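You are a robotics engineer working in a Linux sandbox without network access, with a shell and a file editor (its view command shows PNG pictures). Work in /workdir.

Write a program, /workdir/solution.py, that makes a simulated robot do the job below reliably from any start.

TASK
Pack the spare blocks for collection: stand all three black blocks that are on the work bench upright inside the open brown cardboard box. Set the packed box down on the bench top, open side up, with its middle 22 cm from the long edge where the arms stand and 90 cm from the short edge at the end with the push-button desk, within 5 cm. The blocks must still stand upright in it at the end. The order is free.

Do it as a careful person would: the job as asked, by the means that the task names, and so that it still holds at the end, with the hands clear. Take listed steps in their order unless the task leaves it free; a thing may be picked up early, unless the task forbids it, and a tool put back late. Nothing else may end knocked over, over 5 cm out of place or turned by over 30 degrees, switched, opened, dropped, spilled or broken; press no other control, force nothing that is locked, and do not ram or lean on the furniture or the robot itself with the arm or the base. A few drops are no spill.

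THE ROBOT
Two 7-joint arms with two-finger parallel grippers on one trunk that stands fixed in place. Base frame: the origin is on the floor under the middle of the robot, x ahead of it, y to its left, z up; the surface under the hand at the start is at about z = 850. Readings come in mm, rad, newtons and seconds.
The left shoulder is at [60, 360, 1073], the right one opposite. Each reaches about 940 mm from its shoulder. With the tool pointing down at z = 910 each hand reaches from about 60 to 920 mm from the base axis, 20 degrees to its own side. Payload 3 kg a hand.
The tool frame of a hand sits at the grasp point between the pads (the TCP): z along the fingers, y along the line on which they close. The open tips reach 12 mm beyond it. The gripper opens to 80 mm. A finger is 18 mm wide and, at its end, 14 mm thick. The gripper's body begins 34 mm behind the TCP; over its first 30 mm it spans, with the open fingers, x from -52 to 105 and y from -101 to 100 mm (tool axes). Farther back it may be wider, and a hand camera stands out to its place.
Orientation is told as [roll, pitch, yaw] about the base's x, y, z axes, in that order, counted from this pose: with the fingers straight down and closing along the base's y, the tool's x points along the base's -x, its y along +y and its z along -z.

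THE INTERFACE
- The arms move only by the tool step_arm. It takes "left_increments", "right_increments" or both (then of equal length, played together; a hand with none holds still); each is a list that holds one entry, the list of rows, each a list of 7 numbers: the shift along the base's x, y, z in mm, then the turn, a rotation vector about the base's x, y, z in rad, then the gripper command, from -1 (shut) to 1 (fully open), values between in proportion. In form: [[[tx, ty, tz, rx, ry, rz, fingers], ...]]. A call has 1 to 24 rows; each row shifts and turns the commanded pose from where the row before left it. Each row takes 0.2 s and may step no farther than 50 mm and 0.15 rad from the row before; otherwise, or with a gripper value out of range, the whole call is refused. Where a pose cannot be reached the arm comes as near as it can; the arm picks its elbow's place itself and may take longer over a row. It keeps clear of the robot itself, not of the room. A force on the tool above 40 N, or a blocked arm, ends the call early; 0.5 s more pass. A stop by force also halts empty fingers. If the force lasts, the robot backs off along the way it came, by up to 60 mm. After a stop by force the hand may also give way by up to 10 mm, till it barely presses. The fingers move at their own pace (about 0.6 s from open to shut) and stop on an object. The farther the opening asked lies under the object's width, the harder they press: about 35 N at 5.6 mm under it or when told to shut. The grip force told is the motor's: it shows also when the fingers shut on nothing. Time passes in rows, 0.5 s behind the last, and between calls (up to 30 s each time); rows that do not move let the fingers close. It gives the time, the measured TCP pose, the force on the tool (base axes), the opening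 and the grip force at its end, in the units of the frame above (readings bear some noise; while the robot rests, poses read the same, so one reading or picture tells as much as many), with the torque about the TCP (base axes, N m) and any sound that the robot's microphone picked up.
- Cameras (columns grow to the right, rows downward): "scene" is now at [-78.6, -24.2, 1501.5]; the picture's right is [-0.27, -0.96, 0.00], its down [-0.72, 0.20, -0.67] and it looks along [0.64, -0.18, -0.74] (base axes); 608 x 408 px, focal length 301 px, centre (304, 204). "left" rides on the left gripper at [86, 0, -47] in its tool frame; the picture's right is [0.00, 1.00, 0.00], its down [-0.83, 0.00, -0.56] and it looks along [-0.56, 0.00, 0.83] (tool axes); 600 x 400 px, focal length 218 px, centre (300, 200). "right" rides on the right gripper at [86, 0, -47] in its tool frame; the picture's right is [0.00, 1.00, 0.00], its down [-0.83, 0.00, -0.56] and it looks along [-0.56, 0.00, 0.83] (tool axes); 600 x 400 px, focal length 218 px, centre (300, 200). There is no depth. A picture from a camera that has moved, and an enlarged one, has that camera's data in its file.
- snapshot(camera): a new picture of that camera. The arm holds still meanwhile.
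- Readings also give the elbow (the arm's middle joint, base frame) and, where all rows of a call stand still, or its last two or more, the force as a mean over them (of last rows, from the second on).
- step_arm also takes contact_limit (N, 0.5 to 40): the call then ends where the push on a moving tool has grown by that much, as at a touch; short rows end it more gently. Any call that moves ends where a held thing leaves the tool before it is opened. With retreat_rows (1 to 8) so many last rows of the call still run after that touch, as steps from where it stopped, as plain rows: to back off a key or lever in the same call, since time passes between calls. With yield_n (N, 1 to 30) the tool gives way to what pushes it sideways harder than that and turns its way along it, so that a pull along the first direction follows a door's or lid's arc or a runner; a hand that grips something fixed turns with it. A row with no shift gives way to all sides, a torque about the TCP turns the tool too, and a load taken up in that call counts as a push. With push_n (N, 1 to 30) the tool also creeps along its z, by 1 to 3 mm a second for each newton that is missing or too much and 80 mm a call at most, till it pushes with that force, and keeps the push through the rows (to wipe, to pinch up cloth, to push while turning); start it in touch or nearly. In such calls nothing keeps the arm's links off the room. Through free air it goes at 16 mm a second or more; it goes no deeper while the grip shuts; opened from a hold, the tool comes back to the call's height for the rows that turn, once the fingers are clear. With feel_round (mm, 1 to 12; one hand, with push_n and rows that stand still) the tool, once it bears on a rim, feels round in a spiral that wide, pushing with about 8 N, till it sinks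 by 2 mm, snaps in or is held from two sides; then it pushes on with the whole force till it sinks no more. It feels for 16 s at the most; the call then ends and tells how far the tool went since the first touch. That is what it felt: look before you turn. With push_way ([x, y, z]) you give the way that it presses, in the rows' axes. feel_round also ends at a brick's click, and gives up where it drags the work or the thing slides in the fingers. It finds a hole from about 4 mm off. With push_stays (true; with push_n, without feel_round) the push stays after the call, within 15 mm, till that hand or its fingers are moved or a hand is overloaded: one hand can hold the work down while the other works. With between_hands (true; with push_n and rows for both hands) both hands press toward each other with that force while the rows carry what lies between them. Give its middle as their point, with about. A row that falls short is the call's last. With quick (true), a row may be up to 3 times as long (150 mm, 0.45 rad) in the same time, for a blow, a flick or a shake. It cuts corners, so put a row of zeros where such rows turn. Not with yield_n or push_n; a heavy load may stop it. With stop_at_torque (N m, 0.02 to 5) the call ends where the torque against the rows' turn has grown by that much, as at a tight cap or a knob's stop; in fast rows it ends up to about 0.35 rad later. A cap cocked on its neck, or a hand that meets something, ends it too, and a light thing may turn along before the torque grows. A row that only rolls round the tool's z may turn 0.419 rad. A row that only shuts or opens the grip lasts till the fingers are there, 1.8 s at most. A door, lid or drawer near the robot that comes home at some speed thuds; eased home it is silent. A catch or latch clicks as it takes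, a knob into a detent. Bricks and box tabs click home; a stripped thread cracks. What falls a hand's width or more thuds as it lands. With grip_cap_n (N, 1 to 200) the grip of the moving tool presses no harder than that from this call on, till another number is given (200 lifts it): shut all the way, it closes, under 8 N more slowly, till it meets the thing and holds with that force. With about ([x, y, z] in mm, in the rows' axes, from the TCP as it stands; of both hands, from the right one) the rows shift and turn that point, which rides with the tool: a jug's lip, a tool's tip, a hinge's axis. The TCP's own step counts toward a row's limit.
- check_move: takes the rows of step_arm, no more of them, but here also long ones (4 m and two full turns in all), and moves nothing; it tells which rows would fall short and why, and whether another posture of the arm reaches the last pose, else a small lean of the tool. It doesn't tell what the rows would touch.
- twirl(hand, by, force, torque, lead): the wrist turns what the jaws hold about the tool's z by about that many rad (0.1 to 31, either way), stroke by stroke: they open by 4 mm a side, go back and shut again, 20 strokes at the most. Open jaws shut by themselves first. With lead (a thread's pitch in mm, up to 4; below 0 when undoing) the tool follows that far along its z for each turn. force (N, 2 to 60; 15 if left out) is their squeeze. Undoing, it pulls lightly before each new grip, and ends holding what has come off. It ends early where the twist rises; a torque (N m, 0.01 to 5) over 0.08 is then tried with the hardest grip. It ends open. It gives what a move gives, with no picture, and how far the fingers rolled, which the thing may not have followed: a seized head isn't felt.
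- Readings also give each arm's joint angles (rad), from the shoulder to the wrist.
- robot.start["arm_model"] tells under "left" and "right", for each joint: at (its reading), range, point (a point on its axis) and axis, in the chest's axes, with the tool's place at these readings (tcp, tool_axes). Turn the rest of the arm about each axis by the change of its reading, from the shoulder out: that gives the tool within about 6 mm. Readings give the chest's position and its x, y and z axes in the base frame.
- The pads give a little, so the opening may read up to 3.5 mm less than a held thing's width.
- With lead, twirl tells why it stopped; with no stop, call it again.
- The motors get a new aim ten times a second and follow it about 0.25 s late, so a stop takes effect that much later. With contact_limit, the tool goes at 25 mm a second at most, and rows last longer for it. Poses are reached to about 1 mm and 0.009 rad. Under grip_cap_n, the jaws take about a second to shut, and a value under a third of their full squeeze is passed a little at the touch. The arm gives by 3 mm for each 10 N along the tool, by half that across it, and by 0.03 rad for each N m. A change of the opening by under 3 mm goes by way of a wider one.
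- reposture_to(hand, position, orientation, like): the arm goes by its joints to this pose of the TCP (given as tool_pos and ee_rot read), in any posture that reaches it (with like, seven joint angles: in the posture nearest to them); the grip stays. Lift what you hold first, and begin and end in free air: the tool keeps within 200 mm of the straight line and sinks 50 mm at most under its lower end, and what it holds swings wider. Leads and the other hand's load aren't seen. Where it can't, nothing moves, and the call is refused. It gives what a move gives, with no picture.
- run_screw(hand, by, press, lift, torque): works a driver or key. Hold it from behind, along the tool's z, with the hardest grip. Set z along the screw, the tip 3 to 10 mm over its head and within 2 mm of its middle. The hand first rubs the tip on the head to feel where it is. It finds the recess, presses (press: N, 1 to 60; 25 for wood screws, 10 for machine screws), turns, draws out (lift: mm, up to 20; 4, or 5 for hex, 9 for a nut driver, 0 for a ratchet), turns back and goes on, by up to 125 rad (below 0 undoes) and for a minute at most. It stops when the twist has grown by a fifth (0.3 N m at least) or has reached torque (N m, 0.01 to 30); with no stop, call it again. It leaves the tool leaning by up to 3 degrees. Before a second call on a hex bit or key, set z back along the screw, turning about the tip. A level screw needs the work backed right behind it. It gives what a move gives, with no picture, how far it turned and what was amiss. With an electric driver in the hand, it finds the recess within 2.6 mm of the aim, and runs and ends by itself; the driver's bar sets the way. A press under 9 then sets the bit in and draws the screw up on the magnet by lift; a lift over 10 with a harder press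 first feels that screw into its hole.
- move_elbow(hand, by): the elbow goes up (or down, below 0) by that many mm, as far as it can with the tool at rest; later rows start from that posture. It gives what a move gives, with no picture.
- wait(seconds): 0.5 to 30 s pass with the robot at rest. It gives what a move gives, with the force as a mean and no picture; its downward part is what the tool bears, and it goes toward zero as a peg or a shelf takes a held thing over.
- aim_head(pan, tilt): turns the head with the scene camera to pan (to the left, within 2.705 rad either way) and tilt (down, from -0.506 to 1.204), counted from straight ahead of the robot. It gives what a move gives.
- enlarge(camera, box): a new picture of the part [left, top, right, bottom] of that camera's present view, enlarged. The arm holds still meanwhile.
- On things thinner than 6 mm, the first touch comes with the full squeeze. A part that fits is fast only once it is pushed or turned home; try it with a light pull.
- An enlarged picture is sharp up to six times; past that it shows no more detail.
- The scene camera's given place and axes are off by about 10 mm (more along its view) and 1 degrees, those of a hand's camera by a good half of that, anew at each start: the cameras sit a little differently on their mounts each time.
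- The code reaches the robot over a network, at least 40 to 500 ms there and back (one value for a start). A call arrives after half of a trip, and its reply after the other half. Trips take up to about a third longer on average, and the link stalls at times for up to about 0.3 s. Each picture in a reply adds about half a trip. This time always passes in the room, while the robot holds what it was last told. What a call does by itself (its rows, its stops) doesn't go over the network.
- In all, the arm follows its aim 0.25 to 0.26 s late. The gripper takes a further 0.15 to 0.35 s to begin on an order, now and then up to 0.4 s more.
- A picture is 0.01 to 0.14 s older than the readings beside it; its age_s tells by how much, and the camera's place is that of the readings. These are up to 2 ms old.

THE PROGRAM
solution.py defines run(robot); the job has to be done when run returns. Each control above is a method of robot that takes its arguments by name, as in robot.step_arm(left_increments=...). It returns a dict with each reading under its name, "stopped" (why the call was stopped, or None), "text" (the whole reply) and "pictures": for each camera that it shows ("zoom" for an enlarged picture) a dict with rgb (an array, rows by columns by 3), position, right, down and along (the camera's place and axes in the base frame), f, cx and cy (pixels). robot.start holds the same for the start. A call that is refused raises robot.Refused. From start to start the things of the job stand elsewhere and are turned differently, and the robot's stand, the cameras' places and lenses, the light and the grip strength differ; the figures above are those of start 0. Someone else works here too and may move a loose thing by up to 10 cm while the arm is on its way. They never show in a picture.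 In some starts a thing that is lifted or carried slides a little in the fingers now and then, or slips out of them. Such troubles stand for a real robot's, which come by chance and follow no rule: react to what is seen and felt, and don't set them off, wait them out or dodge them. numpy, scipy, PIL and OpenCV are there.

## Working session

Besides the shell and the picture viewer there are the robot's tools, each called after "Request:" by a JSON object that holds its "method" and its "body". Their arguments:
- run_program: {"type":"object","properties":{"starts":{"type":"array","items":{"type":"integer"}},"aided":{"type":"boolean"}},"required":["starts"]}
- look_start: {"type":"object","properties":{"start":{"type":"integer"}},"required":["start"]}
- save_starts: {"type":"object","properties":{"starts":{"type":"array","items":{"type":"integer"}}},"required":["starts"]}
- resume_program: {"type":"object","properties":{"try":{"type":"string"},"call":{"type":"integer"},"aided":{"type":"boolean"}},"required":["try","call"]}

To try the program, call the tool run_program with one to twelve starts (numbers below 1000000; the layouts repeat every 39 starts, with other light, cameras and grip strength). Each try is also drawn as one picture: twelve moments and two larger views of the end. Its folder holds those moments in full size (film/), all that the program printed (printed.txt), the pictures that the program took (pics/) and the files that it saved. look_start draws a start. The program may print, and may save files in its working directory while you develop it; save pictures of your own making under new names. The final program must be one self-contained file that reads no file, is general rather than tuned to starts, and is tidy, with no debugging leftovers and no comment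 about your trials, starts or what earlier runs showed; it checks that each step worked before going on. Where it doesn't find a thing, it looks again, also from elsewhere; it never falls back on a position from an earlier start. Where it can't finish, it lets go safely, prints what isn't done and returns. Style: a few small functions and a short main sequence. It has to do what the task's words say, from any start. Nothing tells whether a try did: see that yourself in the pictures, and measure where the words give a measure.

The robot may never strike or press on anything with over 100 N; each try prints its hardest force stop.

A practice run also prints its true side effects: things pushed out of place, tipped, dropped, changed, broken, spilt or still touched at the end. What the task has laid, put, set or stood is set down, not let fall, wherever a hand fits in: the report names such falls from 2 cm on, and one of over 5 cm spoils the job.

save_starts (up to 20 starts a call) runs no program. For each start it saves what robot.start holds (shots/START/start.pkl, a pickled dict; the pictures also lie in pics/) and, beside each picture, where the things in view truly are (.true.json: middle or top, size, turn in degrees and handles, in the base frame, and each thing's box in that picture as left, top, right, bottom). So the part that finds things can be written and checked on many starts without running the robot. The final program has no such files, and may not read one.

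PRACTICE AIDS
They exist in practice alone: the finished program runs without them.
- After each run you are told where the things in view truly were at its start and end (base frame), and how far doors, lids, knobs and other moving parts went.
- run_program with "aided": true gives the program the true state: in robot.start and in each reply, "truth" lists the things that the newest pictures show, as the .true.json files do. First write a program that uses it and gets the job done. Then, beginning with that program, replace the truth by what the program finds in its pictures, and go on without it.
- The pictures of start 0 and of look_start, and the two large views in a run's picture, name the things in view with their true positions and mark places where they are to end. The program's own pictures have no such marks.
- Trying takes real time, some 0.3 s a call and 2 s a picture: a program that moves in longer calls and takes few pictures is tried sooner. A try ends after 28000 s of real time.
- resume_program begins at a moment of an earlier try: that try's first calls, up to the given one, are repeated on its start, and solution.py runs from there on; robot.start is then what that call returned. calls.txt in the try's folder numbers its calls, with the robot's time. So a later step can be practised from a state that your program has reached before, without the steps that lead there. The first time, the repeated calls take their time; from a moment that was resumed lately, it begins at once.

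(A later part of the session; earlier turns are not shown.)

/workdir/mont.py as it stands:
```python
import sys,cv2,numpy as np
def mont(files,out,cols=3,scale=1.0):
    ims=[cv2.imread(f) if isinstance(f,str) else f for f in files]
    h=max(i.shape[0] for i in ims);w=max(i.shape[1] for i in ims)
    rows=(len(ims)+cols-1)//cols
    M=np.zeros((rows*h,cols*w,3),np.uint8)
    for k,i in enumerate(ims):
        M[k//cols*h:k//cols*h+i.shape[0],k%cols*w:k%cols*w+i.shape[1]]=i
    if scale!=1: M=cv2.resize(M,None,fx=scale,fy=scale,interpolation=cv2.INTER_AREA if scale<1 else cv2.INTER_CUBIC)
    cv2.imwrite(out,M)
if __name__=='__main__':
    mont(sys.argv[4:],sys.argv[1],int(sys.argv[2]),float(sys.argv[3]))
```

```bash
cd /workdir; head -30 runs/004_start0/printed.txt | cut -c1-260; python3 mont.py v/m.png 4 0.8 $(ls runs/004_start0/pics/*.png | grep -v /000_ | head -16)
```

```text
left [ 500.   183.4 1200.     0.     0.     0. ] -> [500.0, 183.6, 1199.8] [0.0, 0.0, 0.0] [0.3, -0.6, -0.5] [0.0, 0.02, -0.01] 80.0 [0.243, -0.278, 0.12, 2.04, 0.033, 1.379, 0.353]
right [ 582.1 -223.9 1200.     0.     0.     0. ] -> [582.1, -223.9, 1199.8] [0.0, 0.0, 0.0] [-0.2, 1.8, -0.5] [0.0, -0.03, -0.02] 79.9 [0.168, -0.075, 0.084, 1.824, 0.007, 1.391, 0.25]
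    ["left joints allow a turn about the tool's z of: [4.014, -1.745]", "right joints allow a turn about the tool's z of: [1.745, -3.84]"]
left [4.2e+02 2.3e+02 1.2e+03 0.0e+00 3.5e-01 0.0e+00] -> [419.9, 230.6, 1199.9] [-0.002, 0.346, -0.003] [-0.3, -0.1, -1.3] [0.01, 0.01, -0.03] 80.0 [0.225, -0.337, 0.054, 2.054, 0.112, 1.756, 0.272]
right [ 4.2e+02 -2.3e+02  1.2e+03  0.0e+00  3.5e-01  0.0e+00] -> [420.6, -229.8, 1200.4] [-0.002, 0.346, -0.003] [0.2, 1.0, 0.1] [0.01, -0.03, -0.02] 79.9 [0.187, -0.335, 0.087, 2.051, 0.119, 1.758, 0.269]
    ["left joints allow a turn about the tool's z of: [5.236, -1.92]", "right joints allow a turn about the tool's z of: [1.92, -4.014]"]
left [5.00e+02 3.30e+02 1.15e+03 0.00e+00 3.00e-01 9.00e-01] -> [499.2, 330.0, 1149.7] [0.0, 0.307, 0.904] [0.3, 0.0, -0.3] [0.01, -0.01, -0.01] 80.0 [0.017, -0.253, -0.047, 2.124, 0.223, 1.473, 0.833]
right [ 5.00e+02 -3.30e+02  1.15e+03  0.00e+00  3.00e-01 -9.00e-01] -> [499.9, -330.6, 1149.0] [0.0, 0.307, -0.897] [0.6, -0.2, 0.4] [-0.01, 0.03, -0.02] 79.9 [-0.019, -0.25, -0.016, 2.121, 0.23, 1.477, 0.819]
    ["left joints allow a turn about the tool's z of: [4.538, -1.222]", "right joints allow a turn about the tool's z of: [1.222, -4.538]"]
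left [ 4.8e+02  4.2e+02  1.2e+03  0.0e+00  5.0e-01 -8.0e-01] -> [480.5, 418.9, 1200.9] [0.003, 0.499, -0.801] [0.9, -0.7, -0.7] [-0.01, 0.03, -0.04] 80.0 [0.126, -0.213, -0.08, 1.958, -0.358, 1.761, -0.754]
right [ 4.8e+02 -4.2e+02  1.2e+03  0.0e+00  5.0e-01  8.0e-01] -> [479.6, -420.3, 1200.9] [0.007, 0.499, 0.803] [-0.8, -0.5, 0.0] [0.0, 0.0, -0.01] 79.9 [0.091, -0.211, -0.052, 1.957, -0.349, 1.765, -0.763]
    ["left joints allow a turn about the tool's z of: [2.967, -2.793]", "right joints allow a turn about the tool's z of: [2.793, -2.967]"]
left [ 4.70e+02  3.00e+02  1.15e+03  0.00e+00  1.00e-01 -1.90e+00] -> [469.7, 300.8, 1149.0] [0.004, 0.096, -1.901] [-0.7, 0.4, 0.1] [0.0, -0.01, 0.0] 80.0 [0.386, -0.475, -0.171, 2.344, -0.183, 1.258, -1.611]
right [ 4.70e+02 -3.00e+02  1.15e+03  0.00e+00  1.00e-01  1.90e+00] -> [470.4, -300.1, 1149.4] [-0.005, 0.098, 1.897] [0.2, -0.3, -0.4] [-0.01, 0.03, -0.01] 79.9 [0.356, -0.471, -0.145, 2.344, -0.171, 1.253, -1.62]
    ["left joints allow a turn about the tool's z of: [2.793, -4.712]", "right joints allow a turn about the tool's z of: [4.712, -2.793]"]
left [4.3e+02 7.0e+02 1.2e+03 0.0e+00 3.0e-01 5.0e-01] -> [430.2, 700.3, 1199.6] [-0.011, 0.302, 0.501] [0.2, -0.2, 0.2] [-0.01, 0.01, -0.02] 80.0 [-0.267, 0.019, -0.457, 1.674, -0.049, 1.747, -0.225]
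right [ 4.3e+02 -7.0e+02  1.2e+03  0.0e+00  3.0e-01 -5.0e-01] -> [430.7, -698.6, 1198.5] [0.002, 0.304, -0.501] [0.0, 0.8, -0.1] [0.01, -0.01, -0.02] 79.9 [-0.291, 0.016, -0.426, 1.682, -0.058, 1.742, -0.218]
    ["left joints allow a turn about the tool's z of: [3.316, -2.269]", "right joints allow a turn about the tool's z of: [2.269, -3.316]"]
left [6.48e+02 1.80e+01 1.18e+03 0.00e+00 2.00e-01 0.00e+00] -> [647.7, 16.8, 1180.4] [0.007, 0.202, 0.007] [0.2, 1.0, -0.3] [0.0, 0.04, -0.03] 80.0 [0.41, 0.665, 0.173, 0.792, -0.005, 1.866, 0.562]
    ["left joints allow a turn about the tool's z of: [4.363, -1.571]"]
left [6.28e+02 1.80e+01 1.12e+03 0.00e+00 0.00e+00 5.00e-01] -> [627.6, 19.2, 1120.8] [-0.003, 0.0, 0.492] [0.2, -0.4, 0.0] [0.02, -0.04, 0.0] 80.0 [0.452, 0.333, 0.106, 1.494, -0.035, 1.312, 1.054]
    ["left joints allow a turn about the tool's z of: [4.887, -1.047]"]
left [6.8653e+02 1.1637e+02 1.0500e+03 0.0000e+00 0.0000e+00 5.6000e-01] -> [686.7, 116.0, 1049.3] [-0.002, 0.002, 0.564] [0.1, -0.2, -0.2] [-0.03, 0.05, -0.02] 80.0 [0.335, 0.4, 0.042, 1.578, -0.016, 1.164, 0.944]
    ["left joints allow a turn about the tool's z of: [5.061, -1.222]"]
left [6.8653e+02 1.1637e+02 9.8800e+02 0.0000e+00 0.0000e+00 5.6000e-01] -> [686.8, 116.9, 988.3] [0.003, -0.002, 0.557] [0.7, 0.4, -0.9] [0.01, -0.01, 0.03] 80.0 [0.37, 0.452, 0.002, 1.656, -0.005, 1.033, 0.93]
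    ["left joints allow a turn about the tool's z of: [5.061, -1.222]"]
jaws 14.4 34.7 [-0.9, -0.6, 0.7]
[{'name': 'open cardboard box', 'centre': [748.0, 18.0, 930.0], 'size': [348.0, 267.0, 160.0], 'yaw': -148.0, 'tilt': 0, 'foot_top_z': [850.0, 1010.0]}]
left [6.8653e+02 1.1637e+02 9.9800e+02 0.0000e+00 0.0000e+00 5.6000e-01] -> [686.5, 116.3, 997.4] [0.0, -0.005, 0.556] [0.2, -1.1, -1.5] [0.19, 0.11, -0.01] 14.4 [0.372, 0.44, 0.002, 1.651, -0.005, 1.045, 0.932]
    ["left joints allow a turn about the tool's z of: [5.061, -1.222]"]
```

View /workdir/v/m.png

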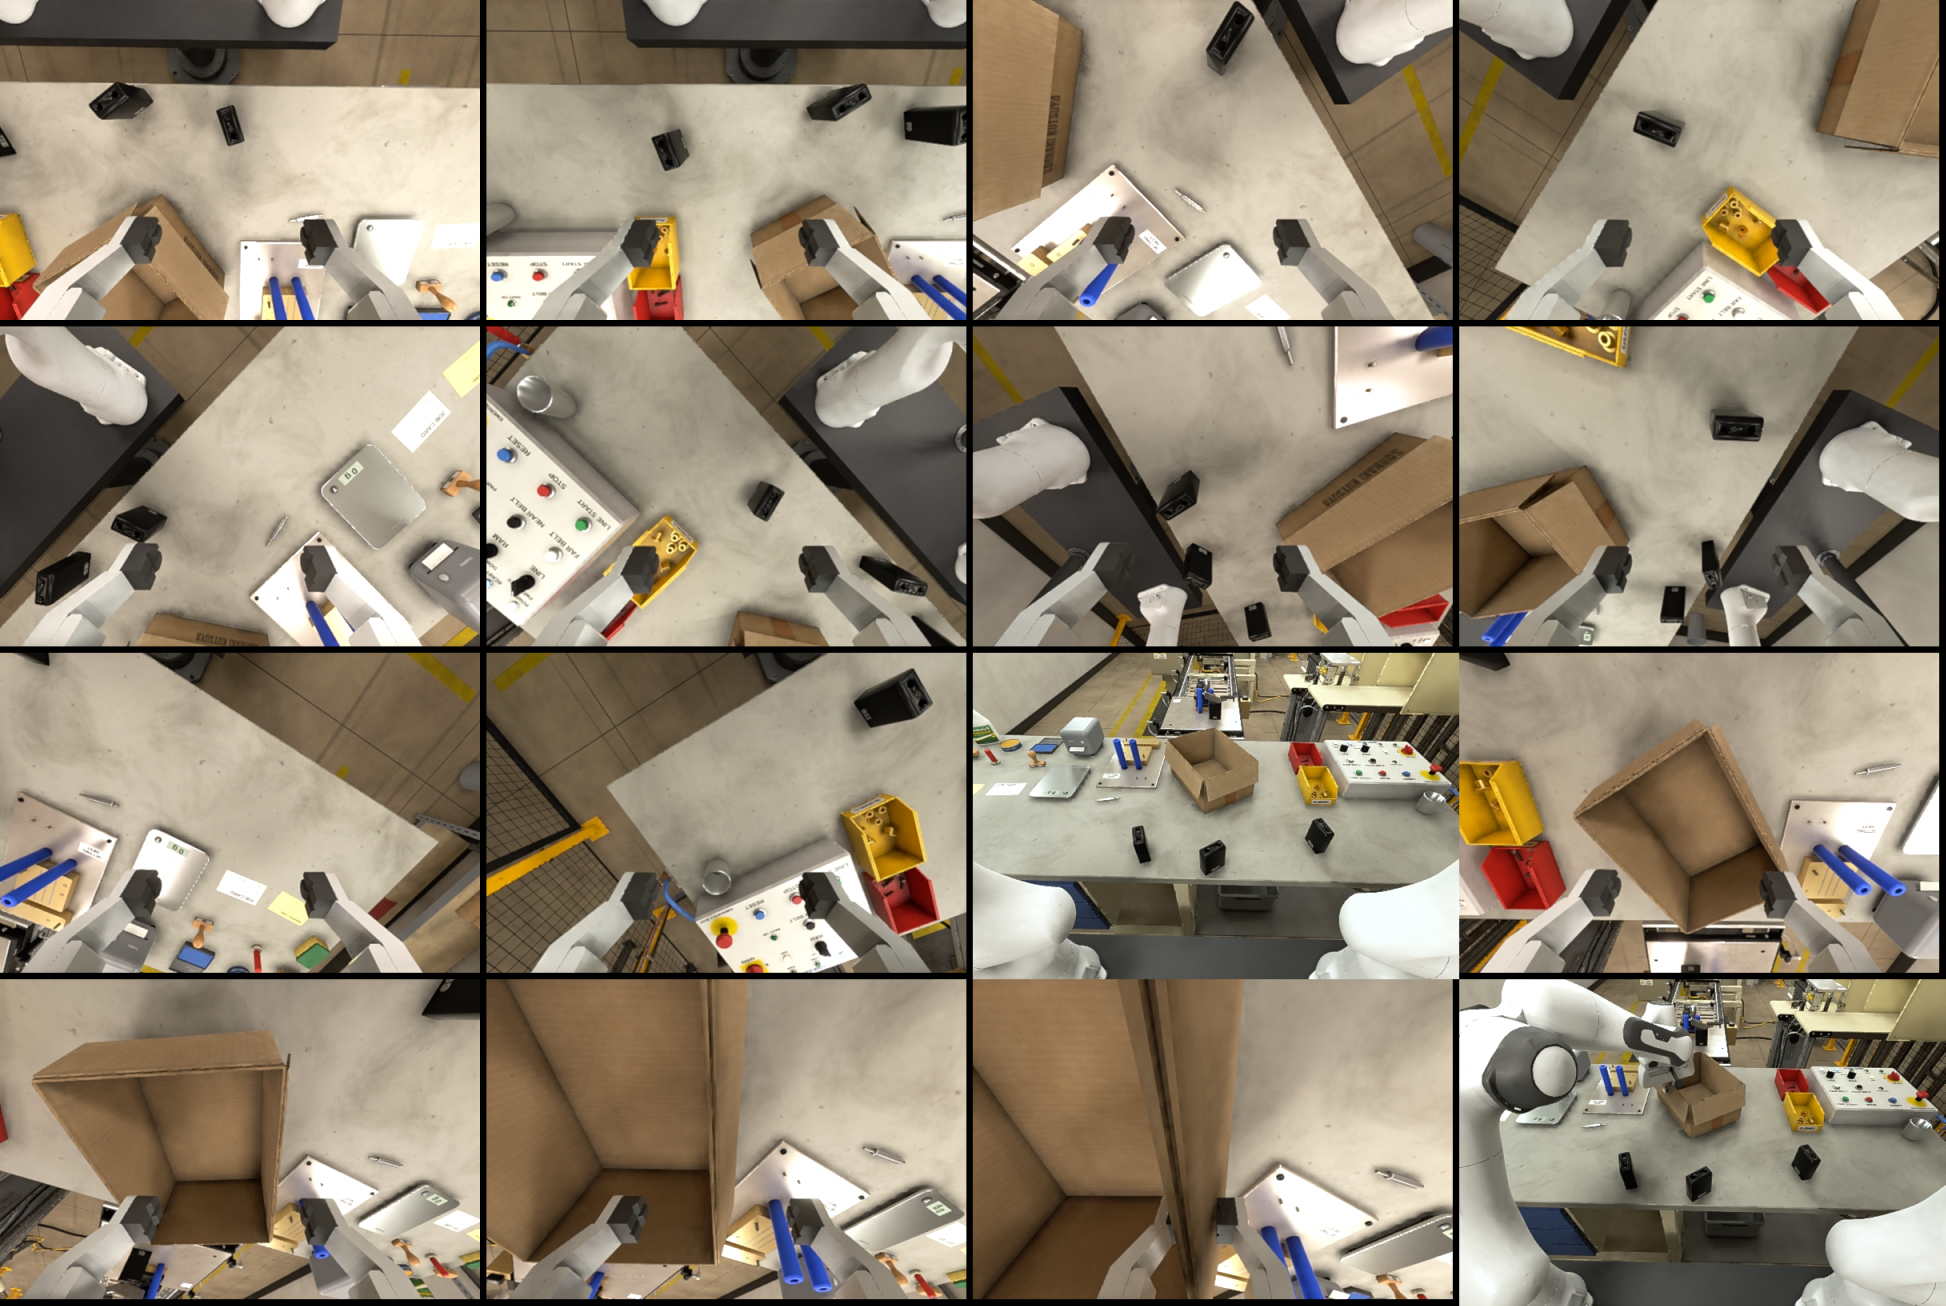

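```bash
cd /workdir; cat > cal.py <<'E'
import numpy as np, cv2, pickle, itertools, time, sys
from scipy.spatial.transform import Rotation as Rot
from scipy.optimize import least_squares
class View:
    def __init__(s,pic,mount=np.zeros(6)):
        s.rgb=pic['rgb']; s.f=pic['f']; s.c=np.array([pic['cx'],pic['cy']])-0.5
        A=np.c_[pic['right'],pic['down'],pic['along']]
        s.pos=pic['position']+A@mount[:3]; s.A=A@Rot.from_rotvec(mount[3:]).as_matrix()
    def project(s,P):
        q=(np.asarray(P,float)-s.pos)@s.A
        return q[...,:2]/np.maximum(q[...,2:],1)*s.f+s.c
    def rays(s,uv):
        d=(np.asarray(uv,float)-s.c)/s.f
        d=np.concatenate([d,np.ones(d.shape[:-1]+(1,))],-1)@s.A.T
        return d/np.linalg.norm(d,axis=-1,keepdims=True)
    def onto(s,uv,z):
        d=s.rays(uv); return s.pos+d*((z-s.pos[2])/d[...,2:])
def calibrate(pics,verbose=True):
    sift=cv2.SIFT_create(contrastThreshold=0.01)
    feats=[]
    for p in pics:
        g=cv2.cvtColor(p['rgb'],cv2.COLOR_RGB2GRAY)
        k,d=sift.detectAndCompute(g,None); feats.append((np.array([x.pt for x in k])-0.25,d))
    pairs=[]
    for i,j in itertools.combinations(range(len(pics)),2):
        m=[(a.queryIdx,a.trainIdx) for a,b in cv2.BFMatcher().knnMatch(feats[i][1],feats[j][1],k=2) if a.distance<0.75*b.distance]
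        m=np.array(m).reshape(-1,2); a,b=feats[i][0][m[:,0]],feats[j][0][m[:,1]]
        keep=np.linalg.norm(a-b,axis=1)>5
        pairs.append((i,j,a[keep],b[keep]))
    def gaps(mount):
        V=[View(p,mount) for p in pics]; out=[]
        for i,j,a,b in pairs:
            ra,rb=V[i].rays(a),V[j].rays(b); t=V[j].pos-V[i].pos
            na,nb=np.cross(t,ra),np.cross(t,rb)
            out.append(V[i].f*np.sum(na*rb,1)/np.sqrt(np.sum(na**2+nb**2,1)))
        return np.concatenate(out)
    m=np.zeros(6); sc=np.r_[5,5,5,.01,.01,.01]
    for gate,soft in ((15,3),(4,1),(1.5,0.4)):
        use=np.abs(gaps(m))<gate
        r=least_squares(lambda x:np.r_[gaps(x*sc)[use],0.3*x],m/sc,loss='cauchy',f_scale=soft); m=r.x*sc
    g=gaps(m)
    if verbose:
        cov=np.linalg.inv(r.jac.T@r.jac)*0.4**2
        print([len(p[2]) for p in pairs],'inl',use.sum(),len(g),'med',np.median(np.abs(g[use])).round(2),'mount',m[:3].round(1),np.degrees(m[3:]).round(2),'sd',(np.sqrt(np.diag(cov))*sc*np.r_[1,1,1,57,57,57]).round(2))
    return m
if __name__=='__main__':
  for run in sys.argv[1:]:
    L=pickle.load(open(run+'/log.pkl','rb'))
    for h in ('left','right'):
        pics=[l['pic'] for l in L if l['cam']==h and l['tag']=='survey']
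        t=time.time(); m=calibrate(pics); print(time.time()-t)
        calibrate(pics[:3]); calibrate(pics[:4]); calibrate(pics[1:])
E
python3 cal.py runs/004_start0 runs/004_start24
```

```text
[76, 54, 40, 52, 81, 60, 68, 62, 52, 42] inl 242 587 med 0.14 mount [ 3.5  1.3 -1. ] [-0.13  0.3  -0.82] sd [0.47 0.9  1.57 0.06 0.05 0.03]
1.8072948455810547
[76, 54, 81] inl 104 211 med 0.12 mount [ 3.2  1.3 -0.2] [-0.1   0.37 -0.66] sd [0.85 1.69 6.35 0.09 0.1  0.21]
[76, 54, 40, 81, 60, 62] inl 156 373 med 0.19 mount [ 1.9  2.7 -6.7] [-0.16  0.42 -0.68] sd [0.44 0.9  1.84 0.07 0.06 0.07]
[81, 60, 68, 62, 52, 42] inl 144 365 med 0.17 mount [ 2.7  4.5 -6. ] [-0.05  0.37 -0.76] sd [0.22 1.29 1.73 0.08 0.03 0.06]
[64, 57, 39, 42, 66, 36, 55, 67, 57, 30] inl 185 513 med 0.15 mount [-2.9 -0.1  0.5] [-0.24  0.62 -0.12] sd [0.14 0.77 1.51 0.06 0.03 0.04]
1.2734019756317139
[64, 57, 66] inl 87 187 med 0.17 mount [-4.4 -1.2  0.6] [-0.28  0.75 -0.23] sd [0.66 1.51 6.42 0.05 0.06 0.25]
[64, 57, 39, 66, 36, 67] inl 134 329 med 0.18 mount [-3.  -0.   0.3] [-0.23  0.63 -0.11] sd [0.14 0.81 1.66 0.06 0.03 0.08]
[66, 36, 55, 67, 57, 30] inl 105 311 med 0.22 mount [-3.1  1.8 -1.6] [-0.13  0.64 -0.13] sd [0.19 1.47 2.14 0.08 0.04 0.11]
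[49, 44, 26, 39, 67, 55, 70, 56, 63, 44] inl 187 513 med 0.14 mount [-0.4  4.1 -2. ] [ 0.16 -0.25 -0.03] sd [0.62 1.16 2.03 0.07 0.06 0.04]
1.3002216815948486
[49, 44, 67] inl 74 160 med 0.17 mount [ 3.6  4.2 -0.8] [ 0.27 -0.66  0.08] sd [0.67 1.69 6.52 0.08 0.07 0.21]
[49, 44, 26, 67, 55, 56] inl 118 297 med 0.15 mount [ 0.2  3.6 -0.9] [ 0.14 -0.31 -0.05] sd [0.23 1.42 2.38 0.08 0.04 0.09]
[67, 55, 70, 56, 63, 44] inl 124 355 med 0.33 mount [ -4.8  11.3 -16. ] [0.16 0.24 0.17] sd [0.33 1.23 1.51 0.09 0.05 0.09]
[64, 57, 40, 41, 67, 58, 48, 62, 55, 33] inl 161 525 med 0.25 mount [-1.9 -2.3  0.6] [-0.63 -0.27 -0.24] sd [0.25 1.01 2.26 0.08 0.04 0.06]
1.45792555809021
[64, 57, 67] inl 76 188 med 0.32 mount [-11.7  -5.6  -1.4] [-0.67  0.72 -0.68] sd [0.9  2.   7.04 0.13 0.09 0.36]
[64, 57, 40, 67, 58, 62] inl 119 348 med 0.31 mount [-3.1 -3.1  1.8] [-0.65 -0.14 -0.1 ] sd [0.18 1.02 2.1  0.09 0.04 0.09]
[67, 58, 48, 62, 55, 33] inl 87 323 med 0.27 mount [-3.1 -2.9  4.8] [-0.39 -0.16 -0.05] sd [0.28 2.02 3.52 0.14 0.06 0.15]
```

```bash
cd /workdir; python3 - <<'E'
import cv2,pickle,numpy as np
from mont import mont
ims=[]
for run in ('004_start0','004_start24'):
    L=pickle.load(open(f'runs/{run}/log.pkl','rb'))
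    for h in ('left','right'):
        p=[l['pic'] for l in L if l['cam']==h and l['tag']=='survey']
        ims.append(cv2.resize(p[1]['rgb'][250:350,130:470,::-1],None,fx=5,fy=5,interpolation=cv2.INTER_CUBIC))
mont(ims[:3],'v/m.png',1,0.9)
E
```

```text
(no output)
```

View /workdir/v/m.png

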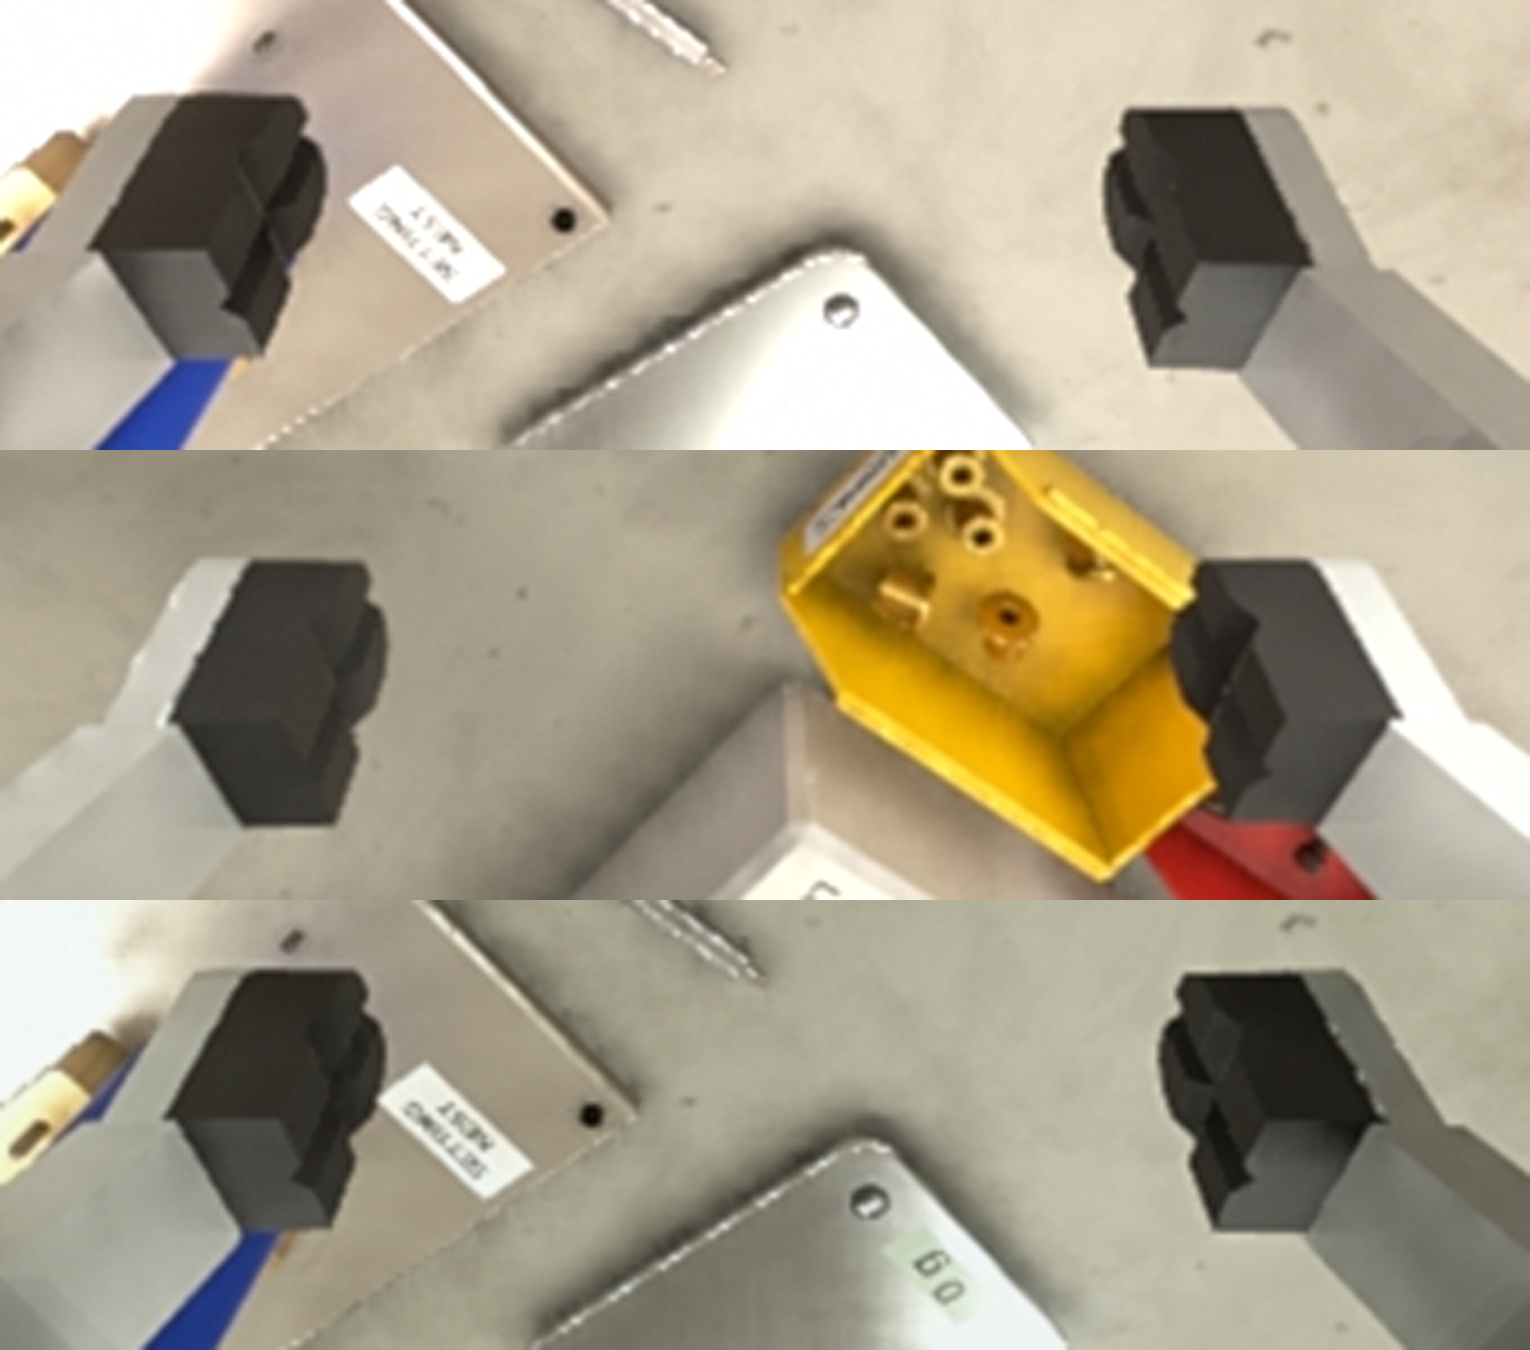

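```bash
cd /workdir; cat > aided.py <<'E'
import itertools, pickle
import numpy as np
from scipy.spatial.transform import Rotation
SIDE={'left':1,'right':-1}
BENCH=850.
def turn(a): return np.array([[np.cos(a),-np.sin(a)],[np.sin(a),np.cos(a)]])
def wrap(a,period=2*np.pi): return (a+period/2)%period-period/2
def axes(p): return Rotation.from_euler('xyz',p[3:]).as_matrix()@np.diag([-1.,1,-1])
class Solid:
    def __init__(s,xy,yaw,size,foot=BENCH): s.xy=np.array(xy,float); s.yaw=yaw; s.size=np.array(size,float); s.foot=foot; s.top=foot+size[2]
    def at(s,u,v): return s.xy+turn(s.yaw)@[u,v]
    def gap(s,P):
        d=np.abs((np.asarray(P)[...,:2]-s.xy)@turn(s.yaw))-s.size[:2]/2
        return np.linalg.norm(np.maximum(d,0),axis=-1)
    def __repr__(s): return f'<{s.xy.round()} {np.degrees(s.yaw):.0f} {s.size}>'
def wrist(h,p,yaw): return wrap(SIDE[h]*(yaw-np.arctan2(p[1]-360*SIDE[h],p[0]-60))+0.785)
def pose(h,xy,z,yaw=0.,pitch=0.):
    return np.array([xy[0],xy[1],z,0,pitch,np.arctan2(xy[1]-360*SIDE[h],xy[0]-60)+SIDE[h]*(wrist(h,xy,yaw)-0.785)])
def span(h,p): return np.linalg.norm(p[:3]-207*axes(p)[:,2]-[60,360*SIDE[h],1073])
def reach(h,p): return 310<span(h,p)<780 and abs(wrist(h,p,p[5]))<2.65
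def grid(*r): return np.array(list(itertools.product(*[np.linspace(a,b,int(abs(b-a)/15)+2) for a,b in r])))
def handpts(p,w=80):
    P=np.vstack([grid((-52,105),(-101,101),(-34,-64)),grid((-9,9),(w/2,w/2+20),(12,-34)),grid((-9,9),(-w/2,-w/2-20),(12,-34))])
    return p[:3]+P@axes(p).T
def clear(P,obs,m): return all(((o.gap(P)>m)|(P[:,2]>o.top+8)).all() for o in obs)
class Slip(Exception): pass
class Bot:
    def __init__(s,robot): s.r=robot; s.last=robot.start; s.grip={'left':1,'right':1}; s.log=[]; s.n=0
    def pose(s,h):
        p,e=s.last[h+'_tool_pos'],s.last[h+'_ee_rot']; q=pose(h,p,p[2],e[2],e[1]); q[3]=e[0]; return q
    def call(s,name,**k):
        r=getattr(s.r,name)(**k); s.n+=1
        if 'left_tool_pos' in r: s.last=r
        extra=[l for l in r['text'].split('\n') if not l.startswith(('left','right','chest','head','time_s','Picture'))]
        if r['stopped'] or (extra and name!='snapshot'): print('  !!',s.n,s.last['time_s'],r['stopped'],extra,[s.last[h+'_tool_pos'] for h in SIDE],[s.last[h+'_gripper_width'] for h in SIDE])
        return r
    def move(s,paths,step=45,**k):
        P={h:np.vstack([s.pose(h),v]) for h,v in paths.items()}
        cost=np.max([np.maximum(np.linalg.norm(np.diff(p[:,:3],axis=0),axis=1)/step,np.linalg.norm(np.diff(p[:,3:],axis=0),axis=1)/0.135) for p in P.values()],axis=0)
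        at=np.r_[0,np.cumsum(cost+1e-6)]; w=np.r_[0.5,np.ones(int(at[-1])),0.5,0]; t=np.cumsum(w)/w.sum()*at[-1]
        for i in range(0,len(t),24):
            rows={}
            for h,p in P.items():
                Q=np.vstack([s.pose(h),np.array([np.interp(t[i:i+24],at,c) for c in p.T]).T]); R=Rotation.from_euler('xyz',Q[:,3:])
                rows[h+'_increments']=[np.c_[np.diff(Q[:,:3],axis=0),(R[1:]*R[:-1].inv()).as_rotvec(),np.full(len(Q)-1,s.grip[h])].tolist()]
            r=s.call('step_arm',**rows,**k)
            if r['stopped']:
                if any(s.grip[h]<0 and r[h+'_gripper_width']<6 for h in paths) or 'left the' in r['stopped'] or 'slip' in r['stopped']: raise Slip()
                return r['stopped']
        for h,p in P.items():
            e=s.pose(h)-p[-1]
            if np.linalg.norm(e[:3])>4 or np.abs(e[3:]).max()>0.03: print('  short',h,p[-1].round(2),e.round(2),r[h+'_joint angles'])
    def jaws(s,hs,w):
        for h in hs: s.grip[h]=w/40-1
        r=s.call('step_arm',**{h+'_increments':[[[0,0,0,0,0,0,s.grip[h]]]] for h in hs}); return [r[h+'_gripper_width'] for h in hs]
    def snap(s,c,tag):
        r=s.call('snapshot',camera=c); s.log.append(dict(cam=c,tag=tag,pic=r['pictures'][c],truth=r.get('truth'),pose=s.pose(c) if c!='scene' else None,width=s.last.get(c+'_gripper_width'))); return r['truth']
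def lifted(p,z): return np.r_[p[:2],z,p[3:]]
def solids(T,name):
    out={}
    for t in T:
        if t['name']==name:
            o=Solid(t['centre'][:2],np.radians(t['yaw']),t['size'],t['foot_top_z'][0]); o.tilt=t['tilt']; out[tuple(t['centre'])]=o
    return list(out.values())
def rest(h): return pose(h,(330,500*SIDE[h]),1250)
def other(h): return 'left' if h=='right' else 'right'
def survey(b):
    b.move({h:[lifted(b.pose(h),max(b.pose(h)[2],1130)),pose(h,(330,240*SIDE[h]),1250)] for h in SIDE})
    T=b.snap('left','over')+b.snap('right','over')
    return solids(T,'open cardboard box')[0],solids(T,'black block')
def go(b,h,p):
    b.move({h:[p],other(h):[rest(other(h))]})
def grasps(blk,obs,straight):
    out=[]
    for h,k,pitch in itertools.product(SIDE,range(4),(0,0.4)):
        p=pose(h,blk.xy,blk.top-20,blk.yaw+k*np.pi/2,pitch)
        if straight and (k%2 or pitch): continue
        if reach(h,p) and reach(h,lifted(p,1120)) and clear(handpts(p),obs,10): out.append((k%2*1000+pitch*1000+span(h,p)+30*abs(wrist(h,p,p[5])),h,p))
    return [o[1:] for o in sorted(out,key=lambda o:o[0])]
def pick(b,h,p,blk):
    go(b,h,lifted(p,1080)); b.move({h:[lifted(p,p[2]+65)]})
    n=min(solids(b.snap(h,'hover'),'black block'),key=lambda o:np.linalg.norm(o.xy-blk.xy),default=None)
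    if n is None or np.linalg.norm(n.xy-blk.xy)>5: print('MOVED',blk,n,b.last['time_s']); return False
    if b.move({h:[p]},contact_limit=6): return False
    w=b.jaws([h],0)[0]; print('grip',h,w,b.last[h+'_finger_force'],'t',b.last['time_s'])
    b.snap(h,'held')
    return w>30
def held(b,h):
    T=solids(b.snap(h,'held'),'black block'); p=b.pose(h)
    n=min(T,key=lambda o:np.linalg.norm(o.xy-p[:2])); print('   held',((n.xy-p[:2])@turn(p[5])).round(),round(p[2]-n.foot),n.tilt,b.last[h+'_gripper_width'],'t',b.last['time_s'])
def put(b,h,p):
    s=b.move({h:[lifted(p,p[2]-6)]},contact_limit=4); print('   put',round(b.pose(h)[2]-p[2],1),b.last[h+'_force'],'t',b.last['time_s'])
    b.jaws([h],b.last[h+'_gripper_width']+10); b.move({h:[lifted(b.pose(h),p[2]+45)]},step=15); b.move({h:[lifted(p,1100)]}); b.jaws([h],80)
def carry(b,hs,box,way):
    def P(h,o,z): u,v,a=hs[h]; return pose(h,o.at(u,v),z,o.yaw+a)
    if len(hs)==1: h=list(hs)[0]; go(b,h,P(h,box,1060))
    else: b.move({h:[P(h,box,1060)] for h in hs})
    for h in hs: n=solids(b.snap(h,'wall'),'open cardboard box')[0]
    if np.linalg.norm(n.xy-box.xy)>6: print('BOX MOVED',box,n); return
    if b.move({h:[P(h,box,988)] for h in hs},contact_limit=6): return
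    for h in hs: print('box grip',b.jaws([h],0),[b.last[k+'_force'] for k in hs],'t',b.last['time_s'])
    b.move({h:[P(h,box,1002)] for h in hs},step=8); print([b.last[k+'_force'] for k in hs])
    b.move({h:[P(h,o,1002) for o in way] for h in hs},step=20)
    print(solids(b.snap(h,'boxheld'),'open cardboard box'),way[-1],[b.last[k+'_force'] for k in hs])
    b.move({h:[P(h,way[-1],988)] for h in hs},step=5); b.jaws(list(hs),50); b.move({h:[P(h,way[-1],1060)] for h in hs}); b.jaws(list(hs),80)
def job(b):
    b.move({h:[lifted(b.pose(h),1200),pose(h,(400,700*SIDE[h]),1230,0,0.3)] for h in SIDE})
    T=b.snap('left','corner')+b.snap('right','corner')+b.r.start['truth']
    be=[t for t in T if t['name']=='work bench'][0]; goal=np.array(be['top'][:2])-200
    place=np.array([580,goal[1]])
    for it in range(14):
      try:
        box,blocks=survey(b); print(it,'t',b.last['time_s'],box,blocks,[k.tilt for k in blocks])
        if any(k.tilt>5 for k in blocks): print('FALLEN'); b.move({'right':[pose('right',box.xy+[60,0],1200,0,0.35)],'left':[rest('left')]}); b.snap('right','top'); return
        out=[k for k in blocks if box.gap(k.xy)>0]
        if not out:
            if np.linalg.norm(box.xy-goal)<15:
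                go(b,'right',pose('right',box.xy+[60,0],1200,0,0.35)); b.snap('right','top'); print('DONE'); return
            box.yaw=np.pi/2+wrap(box.yaw-np.pi/2,np.pi)
            carry(b,{'left':(157,0,-np.pi/2),'right':(-157,0,-np.pi/2)},box,[Solid(goal,np.pi/2,box.size)]); continue
        d=wrap(np.pi/2-box.yaw,np.pi)
        way=[box]
        if np.linalg.norm(box.xy-place)>30 or abs(d)>0.3:
            way=[Solid(box.xy+t*(place-box.xy),box.yaw,box.size) for t in np.linspace(0,1,6)]+[Solid(place,box.yaw+t*d,box.size) for t in np.linspace(0.1,1,10)]
        bad=[k for k in out if (len(way)>1 and min(o.gap(k.xy) for o in way)<62) or not grasps(k,[way[-1]]+[o for o in out if o is not k],True)]
        if bad:
            cand=[(k,g) for k in sorted(bad,key=lambda k:-abs(k.xy[1]-place[1])) for g in grasps(k,[box]+[o for o in out if o is not k],False)[:1]]
            k,(h,p)=cand[0]; rest_=[o for o in out if o is not k]
            best=None
            for x,y in itertools.product(goal[0]+np.array([-110,-70,-30]),np.arange(-700,700,20)):
                q=pose(h,(x,y),p[2],0 if abs(wrap(p[5]-k.yaw,np.pi))<0.5 else -SIDE[h]*np.pi/2,p[4])
                if 350<span(h,q)<650 and min(o.gap(q) for o in way)>130 and all(o.gap(q)>90 for o in rest_):
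                    line=np.linspace(p,q,30)
                    z=max([15]+[o.top-BENCH+25 for o in rest_ if o.gap(line).min()<60]+[185]*int(box.gap(line).min()<box.gap(p)-5 and box.gap(line).min()<130))
                    c=np.linalg.norm(q[:2]-p[:2])+2*z
                    if best is None or c<best[0]: best=c,q,z
            _,q,z=best; print('park',k,h,p.round(2),q.round(2),z)
            if pick(b,h,p,k):
                b.move({h:[lifted(p,p[2]+z)]},step=30); b.move({h:[lifted(q,p[2]+z)]},step=35); held(b,h)
                if z>30: b.move({h:[lifted(q,p[2]+25)]})
                put(b,h,q)
            else: b.jaws([h],80)
        elif len(way)>1:
            opts=[]
            for h,v,a in itertools.product(SIDE,(-117,117),(0,np.pi)):
                ps=[pose(h,o.at(0,v),1060,o.yaw+a) for o in way]
                if max(abs(wrist(h,q,q[5])) for q in ps)<2.6: opts.append((max(span(h,q) for q in ps)+10*abs(wrist(h,ps[-1],ps[-1][5])),h,v,a))
            c,h,v,a=min(opts); print('box by',h,v,a,c)
            carry(b,{h:(0,v,a)},box,way[1:])
        else:
            box.yaw=np.pi/2+wrap(box.yaw-np.pi/2,np.pi)
            k=out[0]; h,p=grasps(k,[box]+out[1:],True)[0]
            go(b,h,pose(h,box.xy+[60,0],1200,0,0.35)); b.snap(h,'top')
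            u,v,a=[(0,42,np.pi/2),(33,-42,-np.pi/2),(-33,-42,-np.pi/2)][3-len(out)]
            q=pose(h,box.at(u,v),p[2]+6,box.yaw+a); print('pack',k,h,p.round(2),q.round(2))
            if pick(b,h,p,k):
                b.move({h:[lifted(p,1118)]}); held(b,h); b.move({h:[lifted(q,1118)]},step=40); held(b,h); put(b,h,q)
            else: b.jaws([h],80)
      except Slip:
        print('SLIP',b.last['time_s'],b.last['text'][:300]); b.jaws(list(SIDE),80)
def run(robot):
    b=Bot(robot)
    try: job(b)
    finally: pickle.dump(b.log,open('log.pkl','wb'))
E
cp aided.py solution.py
```

```text
(no output)
```

Request:
{"method": "run_program", "body": {"starts": [1,25], "aided": true}}

```text
start 1: the program ran to its end; ended at 200 s after 117 calls; force stops 0; side effects: none; picture: runs/005_start1/film.png
truly, at the start (base frame, mm): black block middle [379.0, 75.0, 898.0], turned 0.0 degrees; ship carton top [729.0, -56.0, 856.0], turned 59.0 degrees; black block middle [282.0, -3.0, 898.0], turned -37.0 degrees; black block middle [456.0, -157.0, 898.0], turned 177.0 degrees; open cardboard box middle [732.0, -56.0, 930.0], turned 59.0 degrees; work bench top [660.0, 100.0, 850.0], turned -90.0 degrees; plug gauge middle [619.0, 335.0, 856.0], turned -78.0 degrees; pivot bush middle [672.0, -435.0, 864.0], turned -131.0 degrees; pivot bush middle [602.0, -442.0, 863.0], turned -90.0 degrees; parts bin middle [660.0, -470.0, 885.0], turned -90.0 degrees; pivot bush middle [628.0, -458.0, 863.0], turned -50.0 degrees; pivot bush middle [598.0, -472.0, 863.0], turned -70.0 degrees; pivot bush middle [674.0, -490.0, 864.0], turned 34.0 degrees; pivot bush middle [627.0, -503.0, 864.0], turned -76.0 degrees; cap screw middle [797.0, -453.0,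 859.0], turned 8.0 degrees; cap screw middle [821.0, -458.0, 859.0], turned 20.0 degrees
truly, at the end (base frame, mm): black block middle [422.0, -99.0, 904.0], turned 178.0 degrees; ship carton top [462.0, -104.0, 856.0], turned 89.0 degrees; black block middle [509.0, -68.0, 904.0], turned 179.0 degrees; black block middle [504.0, -136.0, 904.0], turned 179.0 degrees; open cardboard box middle [465.0, -102.0, 930.0], turned 89.0 degrees; work bench top [660.0, 100.0, 850.0], turned -90.0 degrees
truly, parts that move: stop button slides from 0 (shut) to 4 (open) mm: -0 at the start, -0 to -0 on the way, -0 at the end; line start button slides from 0 (shut) to 4 (open) mm: -0 at the start, -0 to -0 on the way, -0 at the end; reset button slides from 0 (shut) to 4 (open) mm: -0 at the start, -0 to -0 on the way, -0 at the end; emergency stop button slides from 0 (shut) to 7 (open) mm: 0 at the start, 0 to 0 on the way, 0 at the end; parts scale tare button slides from 0 (shut) to 2 (open) mm: -0 at the start, -0 to -0 on the way, -0 at the end; near belt button slides from 0 (shut) to 4 (open) mm: -0 at the start, -0 to -0 on the way, -0 at the end; far belt button slides from 0 (shut) to 4 (open) mm: -0 at the start, -0 to -0 on the way, -0 at the end
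2
   held [-0.  1.] 77 0 35.8 t 120.2
  !! 72 128.7 stopped in row 6 (right hand): the force on the tool changed by as much as was asked; the commanded pose now lies on the row's line, as far along as the tool got ["stopped in row 6 (right hand): the force on the tool changed by as much as was asked; the commanded pose now lies on the row's line, as far along as the tool got"] [[330.0, 499.0, 1249.7], [626.5, -61.8, 933.2]] [79.9, 35.8]
   put 1.2 [0.1, 0.1, -1.7] t 128.7
4 t 137.5 <[583. -96.] 90 [348. 267. 160.]> [<[540. -95.] 180 [72. 36. 96.]>, <[626. -62.] 180 [72. 36. 96.]>, <[ 426. -411.] -180 [72. 36. 96.]>] [0, 0, 0]
pack <[ 426. -411.] -180 [72. 36. 96.]> right [ 426. -411.  926.    0.    0.   -0.] [ 625. -129.  932.    0.    0.    0.]
grip right 35.9 21.7 t 150.2
   held [-3.  0.] 77 0 35.9 t 152.4
   held [-2.  1.] 77 0 35.9 t 155.5
  !! 92 164.1 stopped in row 6 (right hand): the force on the tool changed by as much as was asked; the commanded pose now lies on the row's line, as far along as the tool got ["stopped in row 6 (right hand): the force on the tool changed by as much as was asked; the commanded pose now lies on the row's line, as far along as the tool got"] [[331.6, 499.4, 1250.8], [625.2, -129.0, 933.1]] [79.9, 35.9]
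   put 1.1 [0.0, 0.2, -3.1] t 164.1
5 t 172.8 <[583. -96.] 90 [348. 267. 160.]> [<[540. -95.] 180 [72. 36. 96.]>, <[626. -62.] 180 [72. 36. 96.]>, <[ 623. -129.] -180 [72. 36. 96.]>] [0, 0, 0]
box grip [14.2] [[-0.4, -1.8, -0.3], [-0.2, 0.4, -0.2]] t 181.9
box grip [12.7] [[-0.4, -0.7, 0.0], [0.2, -2.3, 0.2]] t 183.6
[[-0.5, 3.6, -7.0], [0.2, -3.9, -5.1]]
[<[ 464. -101.] 89 [348. 267. 160.]>] <[ 460. -100.] 90 [348. 267. 160.]> [[-2.4, 4.6, -1.6], [1.5, -3.6, -6.1]]
  short left [460.  57. 988.   0.   0.   0.] [-2.00e-01 -3.50e+00  1.51e+01 -0.00e+00 -1.00e-02 -1.00e-02] [-0.047, -0.063, 0.696, 2.316, 0.049, 0.866, 0.609]
  short right [ 460. -257.  988.    0.    0.    0.] [ 0.4  -3.5   3.6   0.   -0.   -0.01] [-0.328, -0.349, 0.579, 2.609, 0.253, 0.84, 0.065]
  short left [ 460.   57. 1060.    0.    0.    0.] [ 7.00e-01  1.90e+00 -1.31e+01 -1.00e-02  0.00e+00  2.00e-02] [-0.042, -0.141, 0.667, 2.262, 0.115, 0.993, 0.583]
  short right [ 460. -257. 1060.    0.    0.    0.] [-1.8   5.1  -5.1   0.01  0.01  0.02] [-0.29, -0.449, 0.52, 2.513, 0.267, 1.045, 0.028]
6 t 197.0 <[ 465. -102.] 89 [348. 267. 160.]> [<[422. -99.] 178 [72. 36. 96.]>, <[509. -68.] 179 [72. 36. 96.]>, <[ 504. -136.] 179 [72. 36. 96.]>] [0, 0, 0]
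DONE

start 25: the program crashed; ended at 41 s after 23 calls; force stops 0; side effects: none; picture: runs/005_start25/film.png
truly, at the start (base frame, mm): black block middle [588.0, -85.0, 898.0], turned -94.0 degrees; black block middle [407.0, -293.0, 898.0], turned -77.0 degrees; black block middle [620.0, -492.0, 898.0], turned 113.0 degrees; open cardboard box middle [812.0, -177.0, 930.0], turned 178.0 degrees; work bench top [760.0, 100.0, 850.0], turned -90.0 degrees; pivot bush middle [698.0, -472.0, 863.0], turned -70.0 degrees; pivot bush middle [702.0, -442.0, 863.0], turned -90.0 degrees; pivot bush middle [728.0, -458.0, 863.0], turned -50.0 degrees; pivot bush middle [727.0, -503.0, 864.0], turned -76.0 degrees; parts bin middle [760.0, -470.0, 885.0], turned -90.0 degrees; pivot bush middle [772.0, -434.0, 864.0], turned -131.0 degrees; pivot bush middle [774.0, -489.0, 864.0], turned 34.0 degrees; line start button middle [775.0, -625.0, 943.0], slid to -0.0 (shut 0.0, open 4.0); plug gauge middle [676.0, 223.0, 856.0], turned -78.0 degrees; far belt button middle [865.0, -625.0, 943.0], slid to -0.0 (shut 0.0, open 4.0)
truly, at the end (base frame, mm): black block middle [588.0, -85.0, 898.0], turned -94.0 degrees; black block middle [449.0, -440.0, 898.0], turned 180.0 degrees; black block middle [620.0, -492.0, 898.0], turned 113.0 degrees; open cardboard box middle [812.0, -177.0, 930.0], turned 178.0 degrees; work bench top [760.0, 100.0, 850.0], turned -90.0 degrees
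truly, parts that move: line start button slides from 0 (shut) to 4 (open) mm: -0 at the start, -0 to -0 on the way, -0 at the end; far belt button slides from 0 (shut) to 4 (open) mm: -0 at the start, -0 to -0 on the way, -0 at the end
  short left [ 330.  240. 1250.    0.    0.    0.] [-4.  -1.5  0.4  0.  -0.  -0. ] [0.213, -0.826, 0.131, 2.32, 0.094, 1.642, 0.307]
0 t 9.2 <[ 812. -177.] 178 [348. 267. 160.]> [<[588. -85.] -94 [72. 36. 96.]>, <[ 407. -293.] -77 [72. 36. 96.]>, <[ 620. -492.] 113 [72. 36. 96.]>] [0, 0, 0]
park <[ 407. -293.] -77 [72. 36. 96.]> right [ 407.  -293.   926.     0.     0.     1.8] [ 450. -440.  926.    0.    0.   -0.] 15
  short left [ 330.  500. 1250.    0.    0.   -0.] [ 3.3  2.4  1.3  0.  -0.  -0. ] [0.089, -0.838, -0.342, 2.281, -0.253, 1.665, -0.171]
grip right 35.9 33.2 t 22.2
   held [1. 0.] 75 0 35.9 t 28.1
  !! 16 30.5 stopped in row 3 (right hand): the force on the tool changed by as much as was asked; the commanded pose now lies on the row's line, as far along as the tool got ["stopped in row 3 (right hand): the force on the tool changed by as much as was asked; the commanded pose now lies on the row's line, as far along as the tool got"] [[333.2, 502.2, 1251.3], [448.9, -439.5, 924.1]] [80.3, 35.9]
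   put -1.9 [-0.8, 0.0, -1.8] t 30.5
  short right [ 330. -240. 1250.    0.    0.   -0.] [ 0.2  3.8 -1.6  0.  -0.   0. ] [0.026, -0.841, 0.241, 2.316, 0.183, 1.646, 0.202]
1 t 39.8 <[ 812. -177.] 178 [348. 267. 160.]> [<[588. -85.] -94 [72. 36. 96.]>, <[ 449. -440.] 180 [72. 36. 96.]>, <[ 620. -492.] 113 [72. 36. 96.]>] [0, 0, 0]
Traceback (most recent call last):
  File "solution.py", line 163, in run
    try: job(b)
         ~~~^^^
  File "solution.py", line 128, in job
    k,(h,p)=cand[0]; rest_=[o for o in out if o is not k]
            ~~~~^^^
IndexError: list index out of range
```

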